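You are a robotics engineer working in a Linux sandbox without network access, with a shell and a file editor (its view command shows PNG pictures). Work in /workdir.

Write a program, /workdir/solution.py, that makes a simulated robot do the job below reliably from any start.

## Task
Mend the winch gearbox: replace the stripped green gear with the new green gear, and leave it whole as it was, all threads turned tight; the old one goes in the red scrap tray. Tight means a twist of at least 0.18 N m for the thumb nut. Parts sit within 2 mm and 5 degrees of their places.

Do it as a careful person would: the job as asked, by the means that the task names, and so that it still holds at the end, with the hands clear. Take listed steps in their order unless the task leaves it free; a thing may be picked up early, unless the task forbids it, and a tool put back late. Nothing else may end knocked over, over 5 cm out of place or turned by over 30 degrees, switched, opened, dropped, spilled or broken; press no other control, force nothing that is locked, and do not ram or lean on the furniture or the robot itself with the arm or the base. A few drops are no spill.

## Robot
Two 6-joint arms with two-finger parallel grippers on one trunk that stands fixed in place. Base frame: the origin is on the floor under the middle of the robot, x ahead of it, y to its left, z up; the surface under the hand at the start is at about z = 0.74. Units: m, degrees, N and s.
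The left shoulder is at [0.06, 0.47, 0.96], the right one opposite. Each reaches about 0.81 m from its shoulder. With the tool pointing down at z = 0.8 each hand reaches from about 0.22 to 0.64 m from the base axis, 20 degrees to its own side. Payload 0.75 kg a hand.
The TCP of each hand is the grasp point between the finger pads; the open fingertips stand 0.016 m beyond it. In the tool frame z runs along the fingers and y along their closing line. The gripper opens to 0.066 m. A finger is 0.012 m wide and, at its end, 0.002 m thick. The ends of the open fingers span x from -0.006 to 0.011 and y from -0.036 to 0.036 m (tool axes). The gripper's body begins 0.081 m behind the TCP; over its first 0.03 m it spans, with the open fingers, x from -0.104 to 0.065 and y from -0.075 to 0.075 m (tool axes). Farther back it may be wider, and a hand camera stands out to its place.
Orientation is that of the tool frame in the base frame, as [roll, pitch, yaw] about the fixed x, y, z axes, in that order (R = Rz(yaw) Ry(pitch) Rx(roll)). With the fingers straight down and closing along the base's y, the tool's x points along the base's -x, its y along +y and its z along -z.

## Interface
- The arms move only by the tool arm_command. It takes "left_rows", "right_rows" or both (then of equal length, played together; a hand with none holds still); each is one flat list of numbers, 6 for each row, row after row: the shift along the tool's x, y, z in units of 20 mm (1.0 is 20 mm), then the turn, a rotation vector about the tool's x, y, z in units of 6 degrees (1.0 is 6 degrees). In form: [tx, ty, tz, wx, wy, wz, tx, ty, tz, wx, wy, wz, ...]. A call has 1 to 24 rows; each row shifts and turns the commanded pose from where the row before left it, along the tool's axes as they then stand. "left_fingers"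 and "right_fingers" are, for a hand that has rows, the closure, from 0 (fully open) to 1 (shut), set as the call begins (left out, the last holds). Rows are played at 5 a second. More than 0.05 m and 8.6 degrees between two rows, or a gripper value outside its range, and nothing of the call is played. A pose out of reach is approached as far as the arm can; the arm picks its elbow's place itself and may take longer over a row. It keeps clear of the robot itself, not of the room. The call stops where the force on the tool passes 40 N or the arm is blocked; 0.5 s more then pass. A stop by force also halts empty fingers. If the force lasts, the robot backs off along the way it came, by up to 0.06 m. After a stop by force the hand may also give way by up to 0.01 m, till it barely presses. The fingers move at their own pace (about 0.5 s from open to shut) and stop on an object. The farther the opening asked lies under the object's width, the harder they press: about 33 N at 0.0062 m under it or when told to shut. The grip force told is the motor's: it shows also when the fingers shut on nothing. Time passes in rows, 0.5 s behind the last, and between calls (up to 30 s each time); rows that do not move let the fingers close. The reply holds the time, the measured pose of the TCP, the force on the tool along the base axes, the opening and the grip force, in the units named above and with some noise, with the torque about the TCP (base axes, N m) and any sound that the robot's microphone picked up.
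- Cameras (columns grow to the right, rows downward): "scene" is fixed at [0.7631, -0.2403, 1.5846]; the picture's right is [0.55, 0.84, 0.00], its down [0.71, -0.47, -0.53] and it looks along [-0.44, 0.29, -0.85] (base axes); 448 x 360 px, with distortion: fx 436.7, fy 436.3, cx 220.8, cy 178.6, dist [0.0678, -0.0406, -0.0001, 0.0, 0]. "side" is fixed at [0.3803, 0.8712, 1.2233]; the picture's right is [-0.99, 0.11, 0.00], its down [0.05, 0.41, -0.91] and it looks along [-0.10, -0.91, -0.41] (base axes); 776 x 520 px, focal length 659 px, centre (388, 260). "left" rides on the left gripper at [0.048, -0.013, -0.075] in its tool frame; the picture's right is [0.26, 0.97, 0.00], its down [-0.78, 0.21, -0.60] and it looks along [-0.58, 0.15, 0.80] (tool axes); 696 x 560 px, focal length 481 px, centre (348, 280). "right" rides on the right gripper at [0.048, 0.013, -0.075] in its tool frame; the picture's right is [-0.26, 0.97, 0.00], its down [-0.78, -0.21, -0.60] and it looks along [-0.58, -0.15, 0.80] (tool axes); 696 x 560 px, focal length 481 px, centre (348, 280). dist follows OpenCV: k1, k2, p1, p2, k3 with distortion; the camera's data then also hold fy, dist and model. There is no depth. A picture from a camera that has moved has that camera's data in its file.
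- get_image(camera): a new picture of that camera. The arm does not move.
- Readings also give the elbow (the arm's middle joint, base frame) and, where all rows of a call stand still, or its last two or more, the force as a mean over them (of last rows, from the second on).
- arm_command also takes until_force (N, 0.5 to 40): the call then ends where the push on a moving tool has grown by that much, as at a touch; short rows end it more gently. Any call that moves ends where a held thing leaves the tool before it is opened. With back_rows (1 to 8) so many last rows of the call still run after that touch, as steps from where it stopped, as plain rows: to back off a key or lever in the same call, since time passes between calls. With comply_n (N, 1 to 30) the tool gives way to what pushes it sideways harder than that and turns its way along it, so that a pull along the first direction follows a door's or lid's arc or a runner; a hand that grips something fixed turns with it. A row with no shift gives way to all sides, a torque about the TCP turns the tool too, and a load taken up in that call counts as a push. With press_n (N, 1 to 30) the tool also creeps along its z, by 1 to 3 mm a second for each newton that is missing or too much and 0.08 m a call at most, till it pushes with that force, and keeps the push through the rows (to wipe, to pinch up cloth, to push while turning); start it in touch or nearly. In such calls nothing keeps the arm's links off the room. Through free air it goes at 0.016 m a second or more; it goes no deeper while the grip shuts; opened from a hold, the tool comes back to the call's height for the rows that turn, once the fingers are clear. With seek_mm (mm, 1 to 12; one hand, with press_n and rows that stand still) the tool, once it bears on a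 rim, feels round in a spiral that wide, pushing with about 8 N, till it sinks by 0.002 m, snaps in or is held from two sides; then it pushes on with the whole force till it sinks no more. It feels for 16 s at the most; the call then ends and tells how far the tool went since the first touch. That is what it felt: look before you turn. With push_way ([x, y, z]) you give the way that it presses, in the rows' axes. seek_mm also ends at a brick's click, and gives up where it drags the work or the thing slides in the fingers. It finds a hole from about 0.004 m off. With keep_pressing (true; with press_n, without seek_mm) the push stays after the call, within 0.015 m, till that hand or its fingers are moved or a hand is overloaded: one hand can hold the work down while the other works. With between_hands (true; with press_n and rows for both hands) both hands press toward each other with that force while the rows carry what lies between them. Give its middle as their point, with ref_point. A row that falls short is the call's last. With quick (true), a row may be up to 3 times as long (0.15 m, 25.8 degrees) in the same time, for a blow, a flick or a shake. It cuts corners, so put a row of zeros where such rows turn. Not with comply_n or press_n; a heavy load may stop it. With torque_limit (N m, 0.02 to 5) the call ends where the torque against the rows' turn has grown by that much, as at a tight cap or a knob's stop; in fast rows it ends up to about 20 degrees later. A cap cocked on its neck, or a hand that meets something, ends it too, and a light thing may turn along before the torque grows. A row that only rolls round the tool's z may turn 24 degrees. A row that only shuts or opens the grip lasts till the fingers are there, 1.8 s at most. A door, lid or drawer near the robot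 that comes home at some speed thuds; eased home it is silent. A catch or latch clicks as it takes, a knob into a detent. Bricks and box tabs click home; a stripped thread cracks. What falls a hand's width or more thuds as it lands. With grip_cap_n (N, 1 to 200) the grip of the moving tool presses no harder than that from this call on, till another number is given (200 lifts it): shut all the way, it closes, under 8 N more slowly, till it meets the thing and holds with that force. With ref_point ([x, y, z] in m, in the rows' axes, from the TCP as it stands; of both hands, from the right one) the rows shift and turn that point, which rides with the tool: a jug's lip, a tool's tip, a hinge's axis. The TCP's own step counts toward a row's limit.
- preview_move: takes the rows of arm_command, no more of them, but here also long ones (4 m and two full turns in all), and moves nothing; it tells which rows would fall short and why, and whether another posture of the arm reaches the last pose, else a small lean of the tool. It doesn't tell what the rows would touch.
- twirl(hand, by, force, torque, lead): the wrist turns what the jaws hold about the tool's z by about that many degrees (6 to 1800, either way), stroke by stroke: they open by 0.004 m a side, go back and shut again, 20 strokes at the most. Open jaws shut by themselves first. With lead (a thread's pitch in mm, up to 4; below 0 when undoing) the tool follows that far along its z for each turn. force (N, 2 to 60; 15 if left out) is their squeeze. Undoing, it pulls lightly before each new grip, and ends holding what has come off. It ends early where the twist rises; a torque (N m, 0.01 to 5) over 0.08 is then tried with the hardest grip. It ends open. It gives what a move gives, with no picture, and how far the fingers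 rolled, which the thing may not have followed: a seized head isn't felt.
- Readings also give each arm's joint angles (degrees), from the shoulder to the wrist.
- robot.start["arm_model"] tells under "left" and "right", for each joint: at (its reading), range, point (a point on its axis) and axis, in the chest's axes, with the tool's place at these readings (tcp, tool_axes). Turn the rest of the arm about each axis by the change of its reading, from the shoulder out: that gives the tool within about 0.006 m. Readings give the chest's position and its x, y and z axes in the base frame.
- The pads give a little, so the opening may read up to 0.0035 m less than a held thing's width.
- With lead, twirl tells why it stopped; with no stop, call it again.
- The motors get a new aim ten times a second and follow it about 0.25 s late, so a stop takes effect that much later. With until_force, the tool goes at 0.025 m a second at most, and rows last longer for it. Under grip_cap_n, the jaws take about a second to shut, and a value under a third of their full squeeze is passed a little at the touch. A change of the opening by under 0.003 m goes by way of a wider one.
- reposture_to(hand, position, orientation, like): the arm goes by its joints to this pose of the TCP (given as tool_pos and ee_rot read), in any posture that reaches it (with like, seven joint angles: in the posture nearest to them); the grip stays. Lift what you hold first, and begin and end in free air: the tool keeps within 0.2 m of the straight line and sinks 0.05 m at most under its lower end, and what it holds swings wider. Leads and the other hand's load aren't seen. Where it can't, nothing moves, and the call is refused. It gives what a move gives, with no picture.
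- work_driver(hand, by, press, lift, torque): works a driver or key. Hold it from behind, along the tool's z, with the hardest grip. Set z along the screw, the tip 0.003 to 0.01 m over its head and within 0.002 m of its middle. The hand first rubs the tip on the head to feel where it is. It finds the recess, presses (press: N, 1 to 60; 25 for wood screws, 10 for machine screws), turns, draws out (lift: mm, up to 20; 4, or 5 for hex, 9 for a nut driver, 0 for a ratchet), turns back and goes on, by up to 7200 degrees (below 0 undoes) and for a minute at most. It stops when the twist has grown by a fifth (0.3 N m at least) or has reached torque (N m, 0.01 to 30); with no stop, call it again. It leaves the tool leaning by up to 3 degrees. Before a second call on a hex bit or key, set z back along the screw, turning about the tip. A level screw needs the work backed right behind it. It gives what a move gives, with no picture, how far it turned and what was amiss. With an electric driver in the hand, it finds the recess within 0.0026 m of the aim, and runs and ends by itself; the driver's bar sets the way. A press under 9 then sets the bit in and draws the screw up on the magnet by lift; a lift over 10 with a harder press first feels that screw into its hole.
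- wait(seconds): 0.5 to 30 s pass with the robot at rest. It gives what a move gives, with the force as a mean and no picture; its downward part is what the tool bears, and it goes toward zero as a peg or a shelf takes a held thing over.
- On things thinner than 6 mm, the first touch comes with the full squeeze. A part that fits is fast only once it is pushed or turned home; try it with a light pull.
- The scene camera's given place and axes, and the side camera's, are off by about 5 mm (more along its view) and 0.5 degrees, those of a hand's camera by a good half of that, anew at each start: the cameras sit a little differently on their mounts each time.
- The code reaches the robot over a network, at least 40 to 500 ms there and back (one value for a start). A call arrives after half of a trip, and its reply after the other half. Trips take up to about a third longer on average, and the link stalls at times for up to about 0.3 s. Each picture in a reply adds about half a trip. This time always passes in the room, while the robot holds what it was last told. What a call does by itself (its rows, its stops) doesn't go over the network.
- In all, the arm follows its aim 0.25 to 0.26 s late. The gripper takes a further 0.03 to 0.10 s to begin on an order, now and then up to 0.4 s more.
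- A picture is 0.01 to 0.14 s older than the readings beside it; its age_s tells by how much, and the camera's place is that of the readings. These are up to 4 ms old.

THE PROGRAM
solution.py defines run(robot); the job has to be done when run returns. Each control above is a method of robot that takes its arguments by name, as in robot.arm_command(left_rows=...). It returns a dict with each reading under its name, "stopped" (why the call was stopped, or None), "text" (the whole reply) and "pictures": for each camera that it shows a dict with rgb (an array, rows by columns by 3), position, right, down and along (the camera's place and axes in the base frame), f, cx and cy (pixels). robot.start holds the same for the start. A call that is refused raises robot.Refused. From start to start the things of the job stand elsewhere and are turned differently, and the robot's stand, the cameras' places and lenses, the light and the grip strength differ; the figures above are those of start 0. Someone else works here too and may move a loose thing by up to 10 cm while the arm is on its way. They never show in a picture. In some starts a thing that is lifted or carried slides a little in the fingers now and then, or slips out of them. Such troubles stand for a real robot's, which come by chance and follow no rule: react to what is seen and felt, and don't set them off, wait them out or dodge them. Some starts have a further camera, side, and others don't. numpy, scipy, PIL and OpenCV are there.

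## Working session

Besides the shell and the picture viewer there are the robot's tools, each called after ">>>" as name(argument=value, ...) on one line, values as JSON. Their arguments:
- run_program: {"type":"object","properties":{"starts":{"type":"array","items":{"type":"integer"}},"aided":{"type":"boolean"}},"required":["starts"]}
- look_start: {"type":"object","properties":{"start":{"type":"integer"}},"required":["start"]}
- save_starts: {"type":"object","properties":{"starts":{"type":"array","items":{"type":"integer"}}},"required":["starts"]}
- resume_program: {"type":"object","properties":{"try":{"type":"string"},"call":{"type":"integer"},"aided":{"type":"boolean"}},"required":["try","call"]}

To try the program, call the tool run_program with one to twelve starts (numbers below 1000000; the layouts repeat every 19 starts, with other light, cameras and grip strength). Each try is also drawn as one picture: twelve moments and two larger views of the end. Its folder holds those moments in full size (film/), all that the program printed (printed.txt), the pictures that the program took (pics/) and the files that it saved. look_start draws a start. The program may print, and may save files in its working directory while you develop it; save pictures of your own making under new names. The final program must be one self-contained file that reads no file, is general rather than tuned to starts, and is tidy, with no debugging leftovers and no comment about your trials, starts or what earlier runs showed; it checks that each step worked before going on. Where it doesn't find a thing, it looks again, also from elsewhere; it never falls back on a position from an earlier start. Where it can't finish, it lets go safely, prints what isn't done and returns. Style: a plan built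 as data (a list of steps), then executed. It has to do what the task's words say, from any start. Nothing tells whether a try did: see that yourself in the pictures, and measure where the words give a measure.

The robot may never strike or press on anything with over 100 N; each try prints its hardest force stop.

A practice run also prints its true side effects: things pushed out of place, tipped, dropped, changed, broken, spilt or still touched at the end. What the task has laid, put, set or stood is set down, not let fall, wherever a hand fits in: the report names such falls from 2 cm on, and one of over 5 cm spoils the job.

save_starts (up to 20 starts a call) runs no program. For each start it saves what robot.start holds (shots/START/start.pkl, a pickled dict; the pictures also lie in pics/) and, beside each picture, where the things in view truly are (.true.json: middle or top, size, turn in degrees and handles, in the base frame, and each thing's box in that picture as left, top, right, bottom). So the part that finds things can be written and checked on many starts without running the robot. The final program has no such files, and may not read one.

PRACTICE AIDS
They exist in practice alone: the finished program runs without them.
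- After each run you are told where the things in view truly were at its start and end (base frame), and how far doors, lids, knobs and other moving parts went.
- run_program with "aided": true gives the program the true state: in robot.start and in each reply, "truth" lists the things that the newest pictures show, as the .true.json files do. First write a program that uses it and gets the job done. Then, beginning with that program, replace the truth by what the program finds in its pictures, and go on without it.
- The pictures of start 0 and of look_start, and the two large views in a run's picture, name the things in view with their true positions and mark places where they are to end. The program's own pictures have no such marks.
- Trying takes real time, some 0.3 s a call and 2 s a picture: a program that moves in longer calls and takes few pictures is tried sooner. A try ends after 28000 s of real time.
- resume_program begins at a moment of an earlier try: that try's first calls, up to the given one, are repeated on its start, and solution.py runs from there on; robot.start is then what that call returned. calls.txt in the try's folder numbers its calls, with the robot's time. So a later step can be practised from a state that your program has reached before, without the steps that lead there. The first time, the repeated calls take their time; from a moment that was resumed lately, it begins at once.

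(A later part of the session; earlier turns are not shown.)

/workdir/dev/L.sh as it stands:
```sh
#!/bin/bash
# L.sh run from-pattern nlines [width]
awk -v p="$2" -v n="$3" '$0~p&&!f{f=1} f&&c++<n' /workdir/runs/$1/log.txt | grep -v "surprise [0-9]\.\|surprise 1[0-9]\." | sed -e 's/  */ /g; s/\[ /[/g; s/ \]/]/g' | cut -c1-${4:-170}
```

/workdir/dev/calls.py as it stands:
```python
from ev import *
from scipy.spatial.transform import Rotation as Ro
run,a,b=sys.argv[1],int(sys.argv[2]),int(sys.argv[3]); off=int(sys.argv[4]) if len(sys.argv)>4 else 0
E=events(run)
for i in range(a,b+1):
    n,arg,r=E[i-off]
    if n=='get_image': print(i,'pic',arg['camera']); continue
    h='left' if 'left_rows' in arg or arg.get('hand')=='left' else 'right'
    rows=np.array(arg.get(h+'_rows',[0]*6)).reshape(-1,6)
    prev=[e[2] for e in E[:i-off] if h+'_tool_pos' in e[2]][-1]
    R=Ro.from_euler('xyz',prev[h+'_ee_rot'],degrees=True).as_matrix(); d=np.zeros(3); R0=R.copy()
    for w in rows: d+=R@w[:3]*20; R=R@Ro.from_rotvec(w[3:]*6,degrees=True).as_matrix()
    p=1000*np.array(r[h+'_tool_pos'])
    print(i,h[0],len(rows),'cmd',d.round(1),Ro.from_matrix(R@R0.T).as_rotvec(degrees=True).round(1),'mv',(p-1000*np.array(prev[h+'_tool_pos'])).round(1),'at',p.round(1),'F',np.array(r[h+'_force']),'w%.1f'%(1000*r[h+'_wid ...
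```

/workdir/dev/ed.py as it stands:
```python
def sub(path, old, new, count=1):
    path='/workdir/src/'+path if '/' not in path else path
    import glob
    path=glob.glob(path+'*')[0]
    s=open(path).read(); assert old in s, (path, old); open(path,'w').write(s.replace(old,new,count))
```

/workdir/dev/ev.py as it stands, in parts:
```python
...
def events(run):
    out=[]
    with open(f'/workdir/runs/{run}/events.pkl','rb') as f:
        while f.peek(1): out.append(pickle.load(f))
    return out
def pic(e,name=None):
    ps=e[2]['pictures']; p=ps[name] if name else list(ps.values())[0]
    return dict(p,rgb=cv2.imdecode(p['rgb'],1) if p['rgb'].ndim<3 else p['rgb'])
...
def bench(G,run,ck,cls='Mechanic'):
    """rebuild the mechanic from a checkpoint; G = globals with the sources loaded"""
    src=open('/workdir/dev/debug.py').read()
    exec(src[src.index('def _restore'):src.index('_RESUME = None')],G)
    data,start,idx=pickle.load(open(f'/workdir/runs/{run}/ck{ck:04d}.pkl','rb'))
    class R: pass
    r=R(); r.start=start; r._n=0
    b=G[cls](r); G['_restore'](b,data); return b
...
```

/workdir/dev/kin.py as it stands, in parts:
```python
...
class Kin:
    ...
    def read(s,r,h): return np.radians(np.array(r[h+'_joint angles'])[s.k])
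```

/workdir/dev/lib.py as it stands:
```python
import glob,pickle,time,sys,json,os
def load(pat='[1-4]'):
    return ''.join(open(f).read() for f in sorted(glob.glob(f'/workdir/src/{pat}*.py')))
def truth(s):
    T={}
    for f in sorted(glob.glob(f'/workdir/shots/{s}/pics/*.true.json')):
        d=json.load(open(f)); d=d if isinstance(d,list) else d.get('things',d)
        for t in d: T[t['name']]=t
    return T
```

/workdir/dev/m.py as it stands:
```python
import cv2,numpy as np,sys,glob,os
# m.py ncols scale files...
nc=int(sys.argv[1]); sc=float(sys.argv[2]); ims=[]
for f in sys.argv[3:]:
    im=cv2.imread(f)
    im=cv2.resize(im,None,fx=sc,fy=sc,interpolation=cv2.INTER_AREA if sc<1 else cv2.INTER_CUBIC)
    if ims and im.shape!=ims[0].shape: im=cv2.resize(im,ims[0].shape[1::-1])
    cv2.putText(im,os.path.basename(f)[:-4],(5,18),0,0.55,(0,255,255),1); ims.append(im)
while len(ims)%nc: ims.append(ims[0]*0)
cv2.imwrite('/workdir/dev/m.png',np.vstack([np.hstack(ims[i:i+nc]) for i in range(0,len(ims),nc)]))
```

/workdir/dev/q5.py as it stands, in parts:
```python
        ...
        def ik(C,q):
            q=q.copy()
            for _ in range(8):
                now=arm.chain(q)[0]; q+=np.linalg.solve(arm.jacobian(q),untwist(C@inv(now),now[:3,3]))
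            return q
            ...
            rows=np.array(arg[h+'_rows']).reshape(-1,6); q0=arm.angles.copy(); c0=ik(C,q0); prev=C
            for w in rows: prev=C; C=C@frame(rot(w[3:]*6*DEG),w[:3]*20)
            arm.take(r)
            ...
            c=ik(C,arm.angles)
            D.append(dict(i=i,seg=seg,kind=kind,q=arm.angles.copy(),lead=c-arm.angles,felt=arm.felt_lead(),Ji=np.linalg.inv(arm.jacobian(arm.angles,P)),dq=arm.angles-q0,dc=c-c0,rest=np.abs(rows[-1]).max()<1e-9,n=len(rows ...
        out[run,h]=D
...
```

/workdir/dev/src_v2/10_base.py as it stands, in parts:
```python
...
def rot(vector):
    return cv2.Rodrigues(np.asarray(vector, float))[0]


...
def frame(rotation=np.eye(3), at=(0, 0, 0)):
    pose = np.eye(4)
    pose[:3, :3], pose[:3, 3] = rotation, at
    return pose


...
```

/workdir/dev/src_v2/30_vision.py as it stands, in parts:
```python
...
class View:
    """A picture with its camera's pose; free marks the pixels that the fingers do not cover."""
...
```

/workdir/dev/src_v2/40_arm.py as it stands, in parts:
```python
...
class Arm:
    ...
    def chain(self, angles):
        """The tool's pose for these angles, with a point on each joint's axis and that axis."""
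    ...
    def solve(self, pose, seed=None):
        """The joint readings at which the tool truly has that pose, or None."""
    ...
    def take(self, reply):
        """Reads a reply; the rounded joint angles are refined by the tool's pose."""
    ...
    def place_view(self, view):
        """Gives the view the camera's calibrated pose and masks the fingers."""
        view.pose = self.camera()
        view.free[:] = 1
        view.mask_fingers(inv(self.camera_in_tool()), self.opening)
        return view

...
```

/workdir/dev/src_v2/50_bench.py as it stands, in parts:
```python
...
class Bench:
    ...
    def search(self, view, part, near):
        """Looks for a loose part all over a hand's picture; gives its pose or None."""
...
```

```bash
cd /workdir/dev && python3 - <<'E'
s=open('q5.py').read()
s=s.replace("for w in rows: prev=C; C=C@frame(rot(w[3:]*6*DEG),w[:3]*20)","path=[C]\n            for w in rows:\n                C=C@frame(rot(w[3:]*6*DEG),w[:3]*20)\n                if np.abs(w).max()>1e-9: path.append(C)")
s=s.replace("D.append(dict(","last=c-ik(path[max(len(path)-3,0)],arm.angles); z=arm.chain(arm.angles)[0][2,3]\n            D.append(dict(last=last,z=z,")
open('q5.py','w').write(s)
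E
python3 q5.py; cat > q7.py <<'E'
from ev import *
DEG=np.pi/180
out=pickle.load(open('leads.pkl','rb'))
names='b2 b3 b5 | f1 f2 f2L f3 f3L f4 f5 f6'
def feats(q,s):
    up,fo,ha=np.sin(q[1]+0.2),np.sin(q[1]+q[2]),np.sin(q[1]+q[2]+q[4]); L=0.6*up+0.4*fo
    return [(1,L),(2,fo),(4,ha),(0,s[0]),(1,s[1]),(1,s[1]*(L-0.7)),(2,s[2]),(3,s[3]),(4,s[4]),(5,s[5])]
for key,D in out.items():
    D=[d for d in D if d['rest'] and d['n']>4 and d['seg']==0 and (d['z']>850 or d['dq'][1]<0)]
    if len(D)<15: continue
    A=[];y=[];S=[];F=[]
    for d in D:
        s=np.sign(d['last'])*(np.abs(d['last'])>0.5*DEG)*(np.sign(d['last'])==np.sign(d['dq']))*(np.abs(d['dq'])>1.5*DEG); f=feats(d['q'],s)
        a=np.zeros((6,6+len(f))); a[:,:6]=d['Ji']*(1,1,1,DEG,DEG,DEG)/DEG
        for m,(j,v) in enumerate(f): a[j,6+m]=v
        A.append(a); y.append(d['lead']/DEG); S.append(s); F.append(d['felt']/DEG)
    A=np.array(A);y=np.array(y);S=np.array(S);F=np.array(F); s=np.where(S!=0,[.1,.2,.2,.1,.1,.1],[.2,.6,.4,.15,.2,.2]); w=1/s
    for _ in range(8):
        M=(A*w[...,None]).reshape(-1,A.shape[2]); x=np.linalg.solve(M.T@M+1e-2*np.eye(M.shape[1]),M.T@(y*w).ravel()); r=y-A@x; w=1/s/np.sqrt(1+(r/s/2)**2)
    print(key,len(D),'res',np.array([1.48*np.median(np.abs(r[S[:,j]!=0,j])) for j in range(6)]),'b',x[6:9],'f',x[9:],'\n     feltf',np.array([np.median((F*S)[S[:,j]!=0,j]) for j in range(6)]),'E0',x[:6])
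    if key==('023_start4','right'):
        for d,rr,ss,ff in list(zip(D,r,S,F))[:45]: print('   ',d['i'],d['n'],(d['q']/DEG).round(0),'last',(d['last']/DEG).round(1),'r',rr.round(1))
E
python3 q7.py | sed 's/  */ /g; s/\[ /[/g; s/ \]/]/g'
```

```text
('023_start4', 'right') 32 res [0.2 0.16 0.39 0.1 0.2 0.25] b [-1.23 -0.59 -0.67] f [0.08 0.65 1.37 0.28 0.28 0. 0.15] 
 feltf [0.07 0.63 0.44 0.12 0.21 0.01] E0 [-0. -0.5 -5.69 -0.67 0.7 0.14]
 3 10 [44. 30. 68. 0. 82. 2.] last [0.6 5.4 -4. 0. -1.5 -7.6] r [0.2 0. -0.3 -0. 0. 0.2]
 8 16 [35. 42. 59. 14. 74. -75.] last [-0.7 1.5 -1.5 1.1 -0.4 -7.2] r [0. -0.2 0.1 -0.1 0. 0.3]
 11 5 [50. 30. 79. -11. 66. 71.] last [0.7 -0.5 0.9 -1.1 -0.4 6.5] r [0.1 -0.7 -0.1 -0.2 0.2 0.4]
 13 16 [43. 36. 69. 1. 74. -3.] last [-0.7 0.6 -0.9 1.2 0.7 -7.2] r [-0. 0. 0. -0. -0. 0.1]
 15 10 [51. -3. 109. 1. 71. 2.] last [2.3 -7.2 5.6 0. 1.6 1.6] r [0.1 -0.2 0.3 0.2 0. 0.1]
 17 7 [31. -23. 129. 2. 71. 4.] last [-9.1 -6.9 6.2 0.1 1. -1.1] r [0.2 -0.4 0.3 -0. 0.2 0.4]
 19 8 [4. -29. 134. 2. 73. 4.] last [-8.5 -0.3 0.3 -0.1 0.3 -0.4] r [0.3 -0.3 0.6 -0.1 -0. 0.7]
 21 5 [-1. -20. 121. 2. 78. -5.] last [-2.9 6.1 -9.7 -0.5 4. -6.3] r [0.3 0.2 0.1 -0.2 -0. 0.6]
 39 6 [33. 31. 80. 1. 67. 150.] last [0.7 2.6 -3.3 -0. 0.7 5.8] r [0.1 0. -0.1 0. 0.2 0.1]
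 83 8 [34. 31. 82. 2. 65. -160.] last [0. -0.4 -0.4 -0. 0.8 0.] r [0. -0.9 -0.4 -0.1 0.2 0.]
 91 8 [51. 42. 79. 0. 58. -1.] last [0. -1.1 -0.2 0. 1.2 -0.] r [-0. -0.2 -0.4 0. 0.2 -0.2]
 94 19 [-3. -21. 121. 3. 78. -7.] last [-8.1 -1.9 -1.3 0.1 2.6 -3.8] r [0.1 0.1 -0.6 -0.1 0. 0.2]
 258 18 [42. 47. 54. 1. 78. -45.] last [1.6 8.2 -12.9 -0.2 4.7 -5.1] r [-0.2 0.2 -0.6 -0.1 0.3 -0.]
 264 13 [41. 48. 52. 2. 79. -45.] last [0. -0.2 -0.4 -0. 0.6 0.] r [-0.2 -1.2 -0.3 -0.1 -0.2 -0.1]
 272 8 [-22. 28. 105. 9. 45. 15.] last [0. -1.3 -0.2 -0.2 1.5 0.3] r [0. 0.1 -0.4 0.3 -0.1 -0.6]
 275 22 [38. 39. 71. 1. 68. -3.] last [1.5 3.2 -2.2 -0.3 -1. -1.4] r [-0. 0.1 0.6 -0.2 -0.3 -0.2]
 283 18 [38. 38. 70. 2. 72. -5.] last [0. -0.3 -0.3 0. 0.6 0.] r [-0.1 -0.9 -0.3 -0.1 0. -0.1]
 291 8 [-33. 25. 110. 5. 44. -10.] last [0. -1.4 -0.2 -0.1 1.6 0.1] r [0.2 0.1 -0.5 0.2 0. -0.]
 303 21 [40. 45. 56. 2. 79. -2.] last [0. -0.2 -0.4 -0. 0.6 0.] r [-0.3 -1.1 -0.2 0.2 0.1 -0.4]
 305 22 [16. 25. 101. 2. 52. -2.] last [-0. 3.6 1.7 -0. -5.3 -0.] r [-0.1 1.1 0.1 -0.1 -0.5 -0.2]
 312 8 [14. 28. 100. 2. 50. 1.] last [0. -1.2 -0.3 -0. 1.5 0.] r [-0.1 -0. -0.4 0.2 -0.2 -0.2]
 315 7 [18. 3. 117. 1. 57. -1.] last [2.2 -9.3 9.2 -0.2 1. -0.9] r [0. 0.1 0.1 0.1 0.2 -0.3]
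 318 8 [-2. -21. 121. 2. 77. -7.] last [-7.2 -5.5 -1.8 0.1 6.7 -2.8] r [-0.2 0.1 -0.3 0.2 0. 0.1]
 326 17 [54. 65. 31. 12. 41. 2.] last [0. -0.4 -0.1 -0.1 0.4 0.2] r [-0.2 -1.6 0.3 0.6 -0. -0.2]
 362 24 [56. 53. 41. 1. 84. -9.] last [-0. -0.2 -0.6 0. 0.8 -0.] r [-0.2 -1.2 0.4 0.2 -0.2 -0.1]
 363 19 [-3. -20. 121. 3. 78. -8.] last [-7.8 -1.4 -1.6 0.1 2.1 -3.5] r [-0.5 0.1 -0.3 0.3 -0.2 -0.8]
 378 23 [56. 54. 38. 1. 84. -8.] last [-0. -0.1 -0.6 -0. 0.8 0.] r [-0.2 -1.1 0.3 0.3 0.1 -0.2]
 379 20 [-4. -21. 121. 4. 78. -8.] last [-8. -1.4 -1.5 0.1 2.2 -3.7] r [0. 0.1 -0.2 0.1 -0.2 -0.2]
 391 13 [54. 60. 40. 3. 81. -11.] last [-0. -0.3 -0.3 -0. 0.6 0.] r [-0.3 -1.1 0. 0.2 -0.2 -0.1]
 393 16 [41. 45. 54. 2. 83. -16.] last [-2.4 -0.7 1.4 -0.2 -0.3 -1.] r [-0.2 0.4 -0.6 -0.1 0.4 -0.2]
 395 7 [40. 46. 57. 1. 79. -16.] last [0.1 0.5 0.5 -0.5 -1. 0.1] r [-0.2 1. -0.3 0.2 0.1 -0.2]
 400 6 [40. 46. 57. 2. 78. -16.] last [0. 0.2 0.3 0. -0.6 -0.] r [-0.1 1. 0.7 0.2 -0.4 -0.3]
('023_start7', 'left') 39 res [0.25 0.3 0.45 0.13 0.24 0.31] b [-1.35 -0.46 0.45] f [0.26 0.74 0.87 0.5 0.05 0.11 0.12] 
 feltf [0.04 0.47 0.55 0.15 0.25 0.06] E0 [1.36 -0.01 -9.07 1.3 0.64 0.27]
('023_start7', 'right') 44 res [0.22 0.23 0.39 0.13 0.26 0.49] b [-1.18 -0.5 5.44] f [0.14 0.81 1.13 0.42 0.15 0.19 0.31] 
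 feltf [0.05 0.57 0.53 0.13 0.22 0.06] E0 [-0.8 -1.65 -4.14 -0.58 0.74 0.19]
('023_start12', 'right') 15 res [0.11 0.25 0.12 0.27 0.22 0.16] b [-1.52 -0.97 4.51] f [0.13 0.73 0.54 0.44 0.18 0.39 0.16] 
 feltf [0.06 0.6 0.45 0.14 0.27 0.05] E0 [-1.32 -0.32 -8.45 -0.18 1.11 0.12]
```

```bash
cd /workdir && dev/L.sh 023_start4 "TROUBLE fit the bridge bar the fingers" 130 150 | grep -v "^ truth\|sight\|measure" | sed 's/in hand.*rel/seen/' | head -70; grep truth runs/023_start4/log.txt | tail -1 | cut -c1-300; cd runs/023_start4; ls n16[0-5]*; python3 ../../dev/m.py 2 1 n158* n160*
```

```text
TROUBLE fit the bridge bar the fingers missed the bridge bar | call 469
choice bridge bar right cost 9.5
relay inf None
take bridge bar right lean 0 roll -27 [464.78 -604.77 739.58] tilt 5
 shut 19.1 F [9.6 -2.8 -0.3]
 seen [504.97 57.85 -47.23] tilt [-0.83 2.11] yaw -129.1
 seen [2.54 0.71 37.59] tilt [-1.77 0.36] yaw -0.3
 aimed rel [0.74 -3.96 13.85] tilt [-1.32 0.08] yaw 0.6
 touched rel [0.7 -3.04 9.41] tilt [-1.33 0.05] yaw 0.9 F [-1.9 -3.4 4.1]
 sunk rel [0.47 -2.18 5.87] tilt [-1.32 -0.07] yaw 1.1 F [-4. -3.3 11.6]
 seen [-0.4 -1.78 5.97] tilt [0.91 -0.57] yaw 1.7
 sunk rel [-0.67 -1.1 5.82] tilt [1.11 -0.95] yaw 1.6 F [4.1 3.2 16.3]
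 seen [-0.61 -1.18 6.29] tilt [1.91 -0.83] yaw 1.9
 sunk rel [-0.74 -0.3 6.56] tilt [1.93 -1.05] yaw 1.5 F [-6. -6.1 10.5]
 seen [-0.52 -0.44 7.03] tilt [2.72 -1.1] yaw 1.8
 sunk rel [-0.62 0.74 3.88] tilt [3.03 -1.46] yaw 1.3 F [-0.5 -1.4 5.3]
 seen [-0.63 0.92 4.56] tilt [2.51 -1.59] yaw 1.3
TROUBLE fit the bridge bar the bridge bar did not go down to its seat | call 502
 seen [2.47 2.88 47.11] tilt [-0.07 -1.18] yaw 0.3
 aimed rel [0.03 0.5 20.27] tilt [0.23 -0.31] yaw -0.1
 touched rel [-1.3 1.4 14.87] tilt [0.78 -0.63] yaw 0.1 F [-0.7 -1. 5.9]
 call 513 arm_command {'press_n': 5, 'push_way': [0.015294581716167568, -0.03435659782960789, 0.9992925997693075], 'ref_point': [-0.003232462928299753
 sought rel [0.48 0.4 0.4] tilt [0.71 -0.91] yaw 0.5
 seen [0.14 0.4 0.56] tilt [0.73 -0.58] yaw 1.3
 sunk rel [0.14 0.37 0.51] tilt [0.75 -0.61] yaw 1.3 F [-4.6 -3.9 2.3]
 seen [0.18 0.36 0.71] tilt [1.07 -0.79] yaw 1.4
 sunk rel [-0.09 0.38 0.74] tilt [1.11 -0.79] yaw 1.4 F [-3.6 -4.1 3.2]
 seen [-0.1 0.33 0.78] tilt [1.08 -0.26] yaw 1.5
 sunk rel [-0.53 0.39 0.66] tilt [1.15 -0.31] yaw 1.5 F [-4.5 -5.6 4.4]
 seen [-0.41 0.3 0.94] tilt [1.35 -0.13] yaw 1.6
 sunk rel [-0.52 0.53 0.89] tilt [1.32 -0.1] yaw 1.8 F [-2.8 -3.5 5.4]
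 seen [-0.66 0.57 0.8] tilt [1.61 -0.15] yaw 1.8
TROUBLE fit the bridge bar the bridge bar did not go down to its seat | call 522
 seen [-0.2 1.19 48.89] tilt [0.39 -0.25] yaw 0.2
 aimed rel [0.75 -0.03 18.67] tilt [-0.6 -1.03] yaw 0.0
 touched rel [-1.42 0.68 15.49] tilt [-0.12 -1.5] yaw 0.2 F [4.6 4.2 8.5]
 call 534 arm_command {'press_n': 5, 'push_way': [-0.018650443347028103, -0.004118474811454094, 0.9998175829250984], 'ref_point': [-0.0032776353790593
 sought rel [0.72 -3.25 8.49] tilt [0.13 -1.85] yaw 0.4
 seen [0.23 -3.44 9.27] tilt [-1.54 -2.2] yaw 0.8
 sunk rel [-0.5 -2.68 9.05] tilt [-1.23 -2.44] yaw 0.7 F [6.6 6.2 12.1]
 seen [-0.43 -2.76 8.77] tilt [-1.8 -1.81] yaw 0.9
 sunk rel [-0.52 -2.49 8.9] tilt [-1.72 -1.85] yaw 0.9 F [-0.4 -0.6 9.2]
 seen [-0.61 -2.53 8.77] tilt [-2.22 -1.99] yaw 1.0
 sunk rel [-0.61 -2.27 8.76] tilt [-1.97 -2.23] yaw 1.0 F [5.3 5.9 11.2]
 seen [-0.44 -2.18 8.76] tilt [-2.52 -3.23] yaw 1.1
 sunk rel [-0.7 -1.17 8.61] tilt [-2.43 -3.5] yaw 1.4 F [2.9 1.4 8.4]
 seen [-0.27 -1.32 8.79] tilt [-2.63 -3.36] yaw 1.9
TROUBLE fit the bridge bar the bridge bar did not go down to its seat | call 543
 seen [-4.77 -2.33 43.] tilt [1.24 -0.88] yaw 0.0
 aimed rel [-4.77 -4.36 22.4] tilt [0.17 -0.25] yaw 0.5
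 touched rel [-6.77 -3.1 15.58] tilt [0.78 -0.63] yaw 0.4 F [4.2 3. 6.2]
 call 555 arm_command {'press_n': 5, 'push_way': [0.04437256142500326, -0.03803706176365216, 0.9982906679534633], 'ref_point': [-0.0033520407407789054
 sought rel [0.18 -3.12 8.58] tilt [1.02 -0.65] yaw 0.7
 seen [-0.07 -3.42 9.29] tilt [-0.59 -0.82] yaw 1.3
 sunk rel [-0.78 -2.69 9.26] tilt [-0.36 -1.] yaw 1.5 F [2.1 0.4 9.9]
 seen [-0.65 -3.05 9.51] tilt [-0.26 -0.9] yaw 1.6
 sunk rel [-0.65 -2.66 9.52] tilt [-0.13 -0.99] yaw 1.9 F [-0.2 -1.4 9.6]
 seen [-0.82 -2.25 8.94] tilt [-0.93 -1.06] yaw 1.9
 sunk rel [-1.01 -1.21 8.75] tilt [-0.76 -1.43] yaw 2.4 F [-3.3 -5.4 8.4]
 seen [-0.74 -1.38 9.07] tilt [-0.61 -1.16] yaw 2.4
    truth gearbox 476 -94 786 y-97 t0; green g 474 -111 800 y80 t0; blue dr 470 -148 804 y-96 t0; bridge  457 -611 744 y134 t0; thumb n 383 64 747 y34 t0; thumb n 377 -71 747 y130 t0; strippe 484 -357 761 y-125 t0; red scr 466 -357 755 y-81 t0
n160_measure_bridge_bar.jpg
n161_sight_right.jpg
n162_measure_bridge_bar.jpg
n163_sight_right.jpg
n164_measure_bridge_bar.jpg
n165_sight_right.jpg
```

View /workdir/dev/m.png

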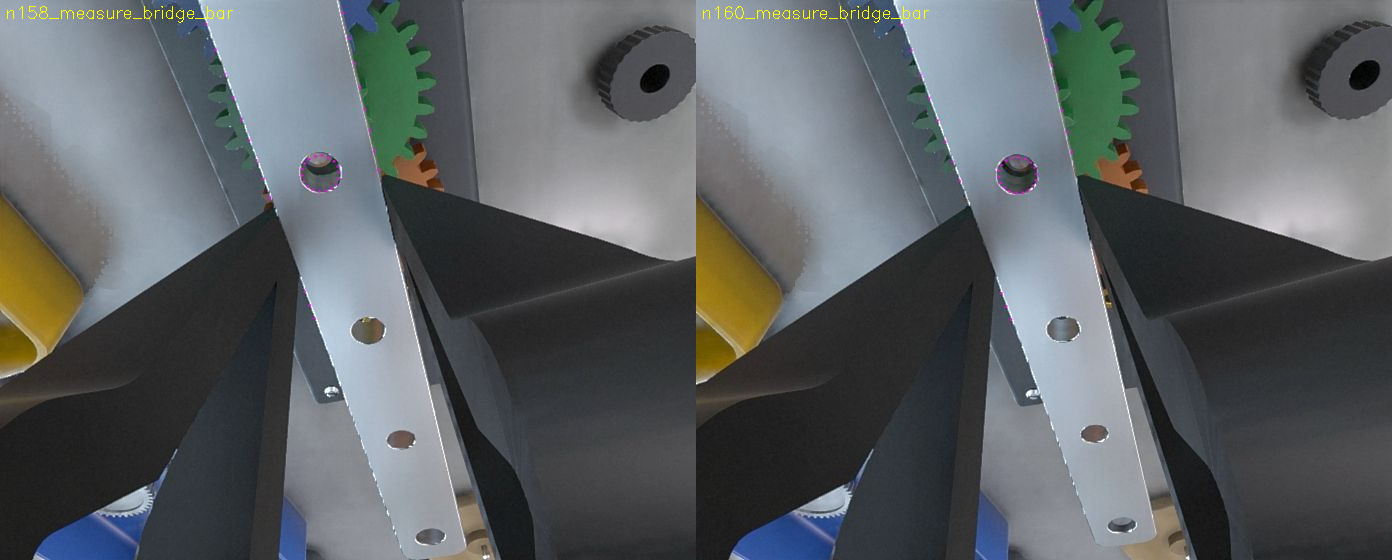

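```bash
cd /workdir && dev/L.sh 023_start4 "CHECKPOINT.*step 3" 115 170 | grep -v "^ truth\|sight\|measure\|shut" | head -48; dev/L.sh 023_start12 "CHECKPOINT.*step 1" 115 120 | grep  "seen\|in hand\|TROUB" | head -24;  dev/L.sh 023_start7 "CHECKPOINT.*step 1" 115 120 | grep  "seen\|in hand\|TROUB" | head -24
```

```text
CHECKPOINT 93 step 3 unscrew the motor-end nut clock 165 cpu 11
 rise 0.00 seen 0.82 miss [-0.91 1.09 -2.93]
 turned 110 rise 0.63 T [-0.37 -0.18 -0.14] roll T -0.04 F [-11.3 14.1 -0.5]
 rise 0.63 seen 1.05 miss [0.97 -2.15 -1.57]
 turned 120 rise 1.17 T [-0.1 0.09 -0.17] roll T 0.11 F [-10. 14.3 0.4]
 rise 1.17 seen 1.64 miss [1.81 -0.07 -2.77]
 turned 120 rise 1.73 T [-0.26 -0.01 -0.14] roll T 0.01 F [-9.9 12.9 -0.3]
 rise 1.73 seen 2.17 miss [1.05 -1.37 -1.03]
 turned 120 rise 2.28 T [-0.25 0.03 -0.12] roll T -0.00 F [-8.9 12.3 0.5]
 rise 2.28 seen 2.44 miss [1.84 -1.11 -2.19]
 rise 2.33 seen 3.00 miss [-2.44 2.91 -9.49]
 turned 120 rise 2.95 T [-0.19 0.04 -0.14] roll T 0.05 F [-10.5 15. -0.3]
 rise 2.95 seen 3.20 miss [2.25 0.91 2.29]
 turned 120 rise 3.44 T [-0.18 -0.04 -0.14] roll T 0.05 F [-10.3 14. 0.4]
 rise 3.44 seen 3.71 miss [2.02 1.59 -2.44]
 turned 120 rise 3.94 T [-0.22 0.14 -0.09] roll T 0.00 F [-10.9 14.1 0.3]
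 rise 3.94 seen 3.87 miss [2.72 2.5 3.34]
 turned 120 rise 4.33 T [-0.13 -0.16 -0.19] roll T 0.10 F [-9.5 12.5 -0.5]
 rise 4.33 seen 4.40 miss [2.42 0.54 0.97]
 turned 120 rise 4.77 T [-0.08 -0.11 -0.1] roll T 0.05 F [-8.7 13.2 0.2]
 rise 4.77 seen 4.72 miss [3.23 -0.46 0.89]
 turned 120 rise 5.17 T [-0.21 -0.07 -0.14] roll T 0.03 F [-8. 12.2 0.7]
 rise 5.17 seen 5.38 miss [1.46 0.7 -1.38]
 turned 120 rise 5.65 T [-0.23 -0.05 -0.13] roll T 0.02 F [-10.2 13.7 -0.2]
 rise 5.65 seen 5.55 miss [0.38 -2.84 2.07]
 turned 120 rise 6.04 T [-0.21 0.02 -0.12] roll T 0.02 F [-10.4 14.3 0.2]
 rise 6.04 seen 6.03 miss [1.52 -0.29 1.19]
 turned 120 rise 6.45 T [-0.02 -0.1 -0.15] roll T 0.12 F [-8.4 11.8 0.4]
 rise 6.45 seen 6.70 miss [2.3 2.15 2.73]
 turned 120 rise 6.94 T [-0.06 -0.1 -0.17] roll T 0.12 F [-8.5 12.3 0.1]
 rise 6.94 seen 6.85 miss [0.98 -2.9 1.31]
 turned 120 rise 7.33 T [-0.29 -0.07 -0.11] roll T -0.04 F [-9.8 13.2 0.4]
 rise 7.33 seen 7.62 miss [0.96 0.86 -0.31]
 turned 120 rise 7.83 T [-0.23 -0.05 -0.11] roll T -0.00 F [-11.3 16.9 0.]
 in hand [5.89 0.1 23.15] [-26.69 -1.05 -50.69] open 26.6 rel [-4.95 2.08 32.19] tilt [-0.49 1.48] yaw 0.7
CHECKPOINT 248 step 4 put aside the motor-end nut clock 465 cpu 20
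 rise 0.00 seen -0.07 miss [0.05 1.33 -1.12]
 rise 1.05 seen 1.26 miss [0.04 -0.12 -0.3]
 rise 2.19 seen 2.45 miss [0.21 0.14 0.51]
 rise 3.35 seen 3.55 miss [-0.12 -0.13 1.34]
 rise 4.49 seen 4.81 miss [0.27 -0.31 2.41]
 rise 5.66 seen 5.88 miss [-0.45 -0.97 -1.92]
 rise 6.80 seen 7.15 miss [0.72 0.18 -0.34]
 in hand [0.69 0.02 20.65] [1.64 -1.24 -57.26] open 26.8 rel [-0.37 0.82 26.29] tilt [-1.3 0.83] yaw 0.1
 in hand [0.92 0.09 20.2] [0.35 -0.04 -57.29] open 26.8 rel [319.89 6.33 -45.01] tilt [0.14 1.56] yaw 150.6
 rise 0.00 seen 1.59 miss [-2.38 -1.17 -1.93]
 rise 1.55 seen 2.70 miss [0.18 0.91 0.84]
 rise 2.97 seen 3.82 miss [0.12 1.33 3.5]
 rise 4.31 seen 4.80 miss [-0.25 -0.14 -0.61]
 rise 5.53 seen 5.94 miss [-0.04 -0.33 -1.21]
 rise 6.73 seen 7.12 miss [-0.17 -0.14 -0.46]
 in hand [-0.51 -0.55 21.8] [-2.4 0.5 -57.24] open 26.4 rel [0.61 2.15 12.87] tilt [0.46 -0.59] yaw -1.3
TROUBLE put aside the motor-end nut the right hand was stopped: stopped in row 3 (right hand): the force on the tool pas
TROUBLE put aside the motor-end nut the right hand was stopped: stopped in row 6 (right hand): the force on the tool pas
TROUBLE put aside the motor-end nut the right hand was stopped: stopped in row 6 (right hand): the force on the tool pas
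TROUBLE put aside the motor-end nut the right hand was stopped: stopped in row 6 (right hand): the force on the tool pas
TROUBLE put aside the motor-end nut the right hand was stopped: stopped in row 7 (right hand): the force on the tool pas
TROUBLE put aside the motor-end nut the right hand was stopped: stopped in row 7 (right hand): the force on the tool pas
 rise 0.00 seen 0.00 miss [0.69 1.1 1.56]
 rise 1.08 seen 1.09 miss [0.13 -1.09 2.46]
 rise 2.16 seen 1.94 miss [-1.67 -2.06 0.06]
 rise 3.17 seen 3.26 miss [-0.23 -0.81 0.5]
 rise 4.27 seen 4.32 miss [0.16 0.93 2.06]
 rise 5.36 seen 5.22 miss [-0.18 -1.04 0.17]
 rise 6.40 seen 6.50 miss [0.12 0.19 -0.04]
 in hand [0.56 -0.08 20.43] [1.35 -0.57 -57.28] open 26.5 rel [-0.77 -0.01 25.32] tilt [-1.04 0.62] yaw 0.0
 in hand [0.45 -0.01 20.35] [2.11 -0.67 -57.25] open 26.5 rel [-53.86 129.24 -41.65] tilt [1. -0.44] yaw -165.6
 rise 0.00 seen 0.83 miss [0.42 0.27 -1.08]
 rise 1.33 seen 1.98 miss [-0.31 0.4 -0.11]
 rise 2.60 seen 3.09 miss [-0.47 -0.09 0.96]
 rise 3.82 seen 4.08 miss [-0.64 0.39 2.42]
 rise 4.98 seen 5.04 miss [0.91 1.01 -0.24]
 rise 6.07 seen 6.22 miss [0.54 -0.57 -0.67]
 rise 7.19 seen 7.38 miss [1.05 -0.18 -0.7]
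 in hand [0.72 0.07 21.41] [-1.15 -0.67 -57.28] open 26.5 rel [1.41 -0.04 24.44] tilt [-0.94 0.6] yaw 0.3
 in hand [2.37 -0.36 23.14] [-0.92 0.34 -57.29] open 26.5 rel [-310.81 65.37 -47.09] tilt [-1.7 -0.01] yaw -105.5
```

```bash
cd /workdir && grep -B4 -A1 "12.87" runs/023_start12/log.txt | cut -c1-200; grep -B5 "in hand" runs/023_start0/log.txt | sed -n 13,20p | cut -c1-200; cat runs/023_start*/log.txt | grep "_sight_" | python3 -c "
import sys,re,numpy as np
v=[]
for l in sys.stdin:
    m=re.findall(r'\[([^\]]*)\]',l); n=int(l[1:4]); s=float(re.search(r'score (\S+)',l).group(1))
    if n>22 and s>0.3: v.append([float(x) for x in (m[0]+' '+m[1]).split()])
v=np.array(v); print(len(v)); print(np.percentile(np.abs(v),[50,90,97,99,100],axis=0).round(2))"; python3 dev/calls.py 023_start4 134 141 | sed 's/  */ /g'
```

```text
      turned 310 rise 7.92 T [-0.51  0.11  0.  ] roll T 0.00 F [-0.8 -1.   0.3]
n056_sight_right call 140 score 0.47 n 414 [ 5.92  2.26 -1.35] [ 0.15  0.19 -1.78]
      surprise 22.8 box [ 388.77 -123.58] -90.4
n057_measure_motor-end_nut call 140 score 0.44 n 61 [-0.05 -0.42 -0.38] [ 1.61 -1.59  0.  ]
      in hand [-0.51 -0.55 21.8 ] [ -2.4    0.5  -57.24] open 26.4 rel [ 0.61  2.15 12.87] tilt [ 0.46 -0.59] yaw -1.3
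    truth gearbox 390 -122 790 y-89 t2; green g 364 163 770 y-46 t10; blue dr 391 -177 806 y-89 t2; bridge  390 -123 825 y-89 t2; thumb n 389 -24 845 y-37 t2; thumb n 405 -543 747 y63 t0; strippe 393 
      turned 310 rise 8.02 T [-0.33 -0.19 -0.01] roll T 0.01 F [-6.5  5.3 -2.1]
n056_sight_left call 140 score 0.34 n 200 [ 9.33 -0.19 -0.24] [-0.18 -0.54 -2.2 ]
      surprise 29.3 box [435.41  43.34] -112.9
n057_measure_motor-end_nut call 140 score 0.43 n 68 [-0.8  -0.01  0.24] [ 0.03 -2.88 -0.05]
      in hand [ 0.23 -0.26 20.  ] [ -1.28   2.54 -57.23] open 26.7 rel [ 0.39  2.84 14.44] tilt [ 1.55 -1.27] yaw -2.0
148
[[0.21 0.18 0.28 0.06 0.06 0.11]
 [0.8  0.71 0.67 0.19 0.3  0.33]
 [2.18 1.01 0.99 0.27 0.4  0.85]
 [5.89 1.8  1.27 0.29 0.52 1.46]
 [9.33 2.26 1.97 0.51 0.6  2.2 ]]
134 pic left
135 l 3 cmd [ 0.7 -0.6 -2.4] [ 1.2 -0.5 0.5] mv [ 2.4 0.9 -2.3] at [495. 15.1 864.6] F [-16.2 11.9 0.7] w38.5 J t246.3 
136 l 3 cmd [ 2.6 -1.8 2.6] [-1.5 -0. 0.3] mv [ 1.5 -3.9 0.5] at [496.5 11.2 865.1] F [ 7.7 -5. 1.3] w38.5 J t247.4 
137 l 3 cmd [-3.6 2.8 0.4] [ 1.1 0.9 -0.4] mv [-3.9 2.6 -3.5] at [492.6 13.8 861.6] F [-2.3 1.4 -2. ] w38.5 J t248.6 
138 l 2 cmd [ 2. -1.5 5.2] [-0.5 -0.8 -0.3] mv [ 1.8 -1.1 9.1] at [494.4 12.7 870.7] F [ 2.2 -1.4 1.3] w38.5 J t249.6 
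139 l 1 cmd [0. 0. 0.] [0. 0. 0.] mv [-0.1 -0.2 -0.9] at [494.3 12.5 869.8] F [ 1.7 -1.2 1.8] w26.3 J t250.5 
140 l 23 cmd [-10.8 0.8 -19.6] [ 8.8 10.4 119.9] mv [ -8.1 1.2 -11.7] at [486.2 13.7 858.1] F [ 9.6 -12.9 4. ] w0.0 J t255.3 stopped in row 21 (left hand): the held thing left the tool;
141 l 1 cmd [0. 0. 0.] [0. 0. 0.] mv [-0.4 -0.4 0.2] at [485.8 13.3 858.3] F [-2.9 3.8 -0.6] w11.9 J t256.2 
```

```bash
cd /workdir/dev && cat > q8.py <<'E'
from ev import *
exec(load('[1-9]'))
ims=[]
for run,ck,want in (('023_start4',458,[('right',19),('right',27),('right',12),('right',54)]),('023_start7',383,[('left',19),('left',26.5),('left',39),('left',66)])):
    b=bench(globals(),run,ck); E=events(run)
    for h,w in want:
        arm=b.arms[h=='right']
        for i,e in list(enumerate(E))[::-1]:
            if e[0]=='get_image' and e[1]['camera']==h:
                prev=[x[2] for x in E[:i] if h+'_width' in x[2]][-1]
                if abs(prev[h+'_width']*1000-w)<1.2:
                    arm.take(prev); v=arm.place_view(View(pic(e))); im=(255*(v.rgb[...,::-1]/255.)**0.6).astype(np.uint8)
                    cs,_=cv2.findContours(v.free,cv2.RETR_LIST,cv2.CHAIN_APPROX_NONE); cv2.drawContours(im,cs,-1,(0,0,255),2); ims.append(cv2.resize(im,None,fx=.6,fy=.6,interpolation=cv2.INTER_AREA)); break
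        else: ims.append(ims[-1]*0)
cv2.imwrite('m.png',np.vstack([np.hstack(ims[:4]),np.hstack(ims[4:])]))
E
python3 q8.py
```

```text
(no output)
```

View /workdir/dev/m.png

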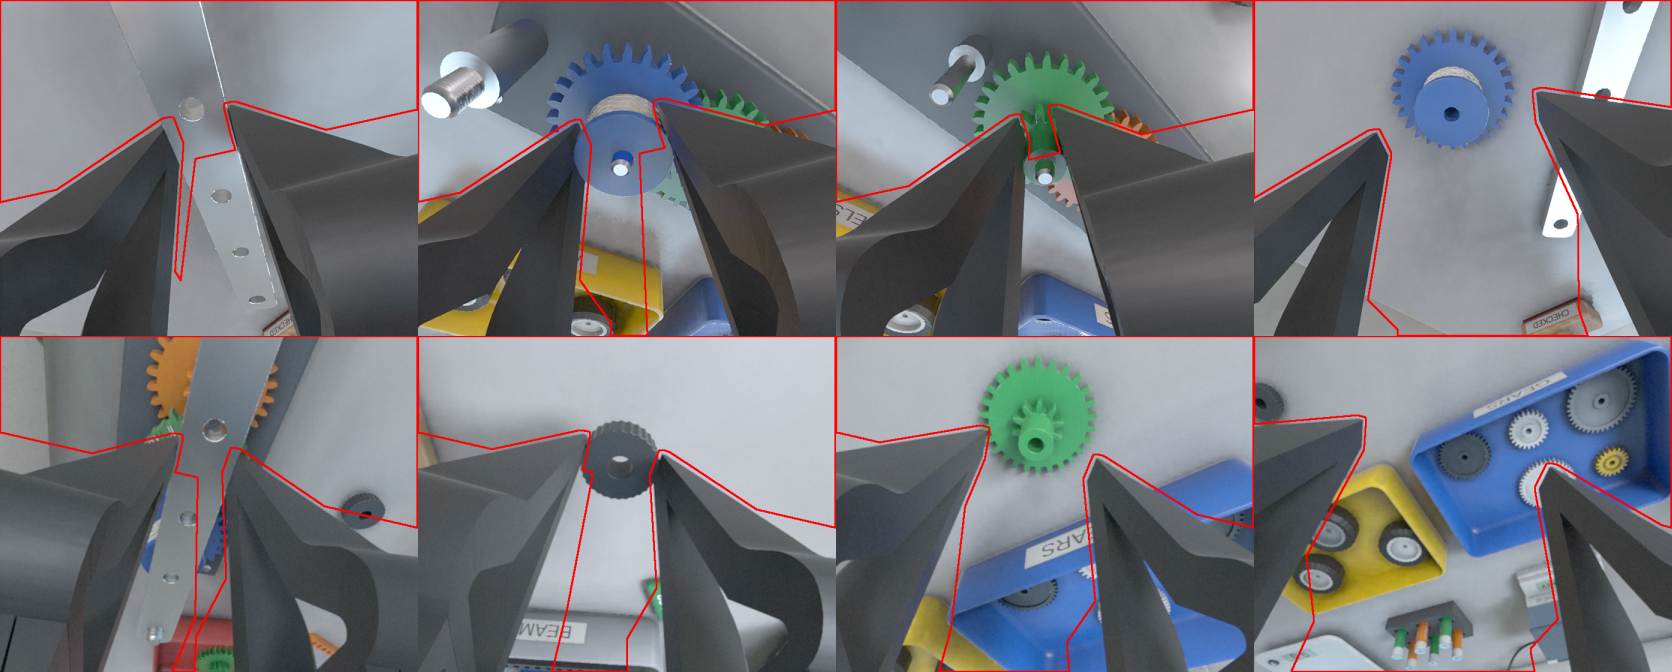

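```bash
cd /workdir/dev && python3 -c "
from ed import sub
sub('30','for y in (-3, 45)]','for y in (7, 45)]')
" && python3 q8.py
```

```text
(no output)
```

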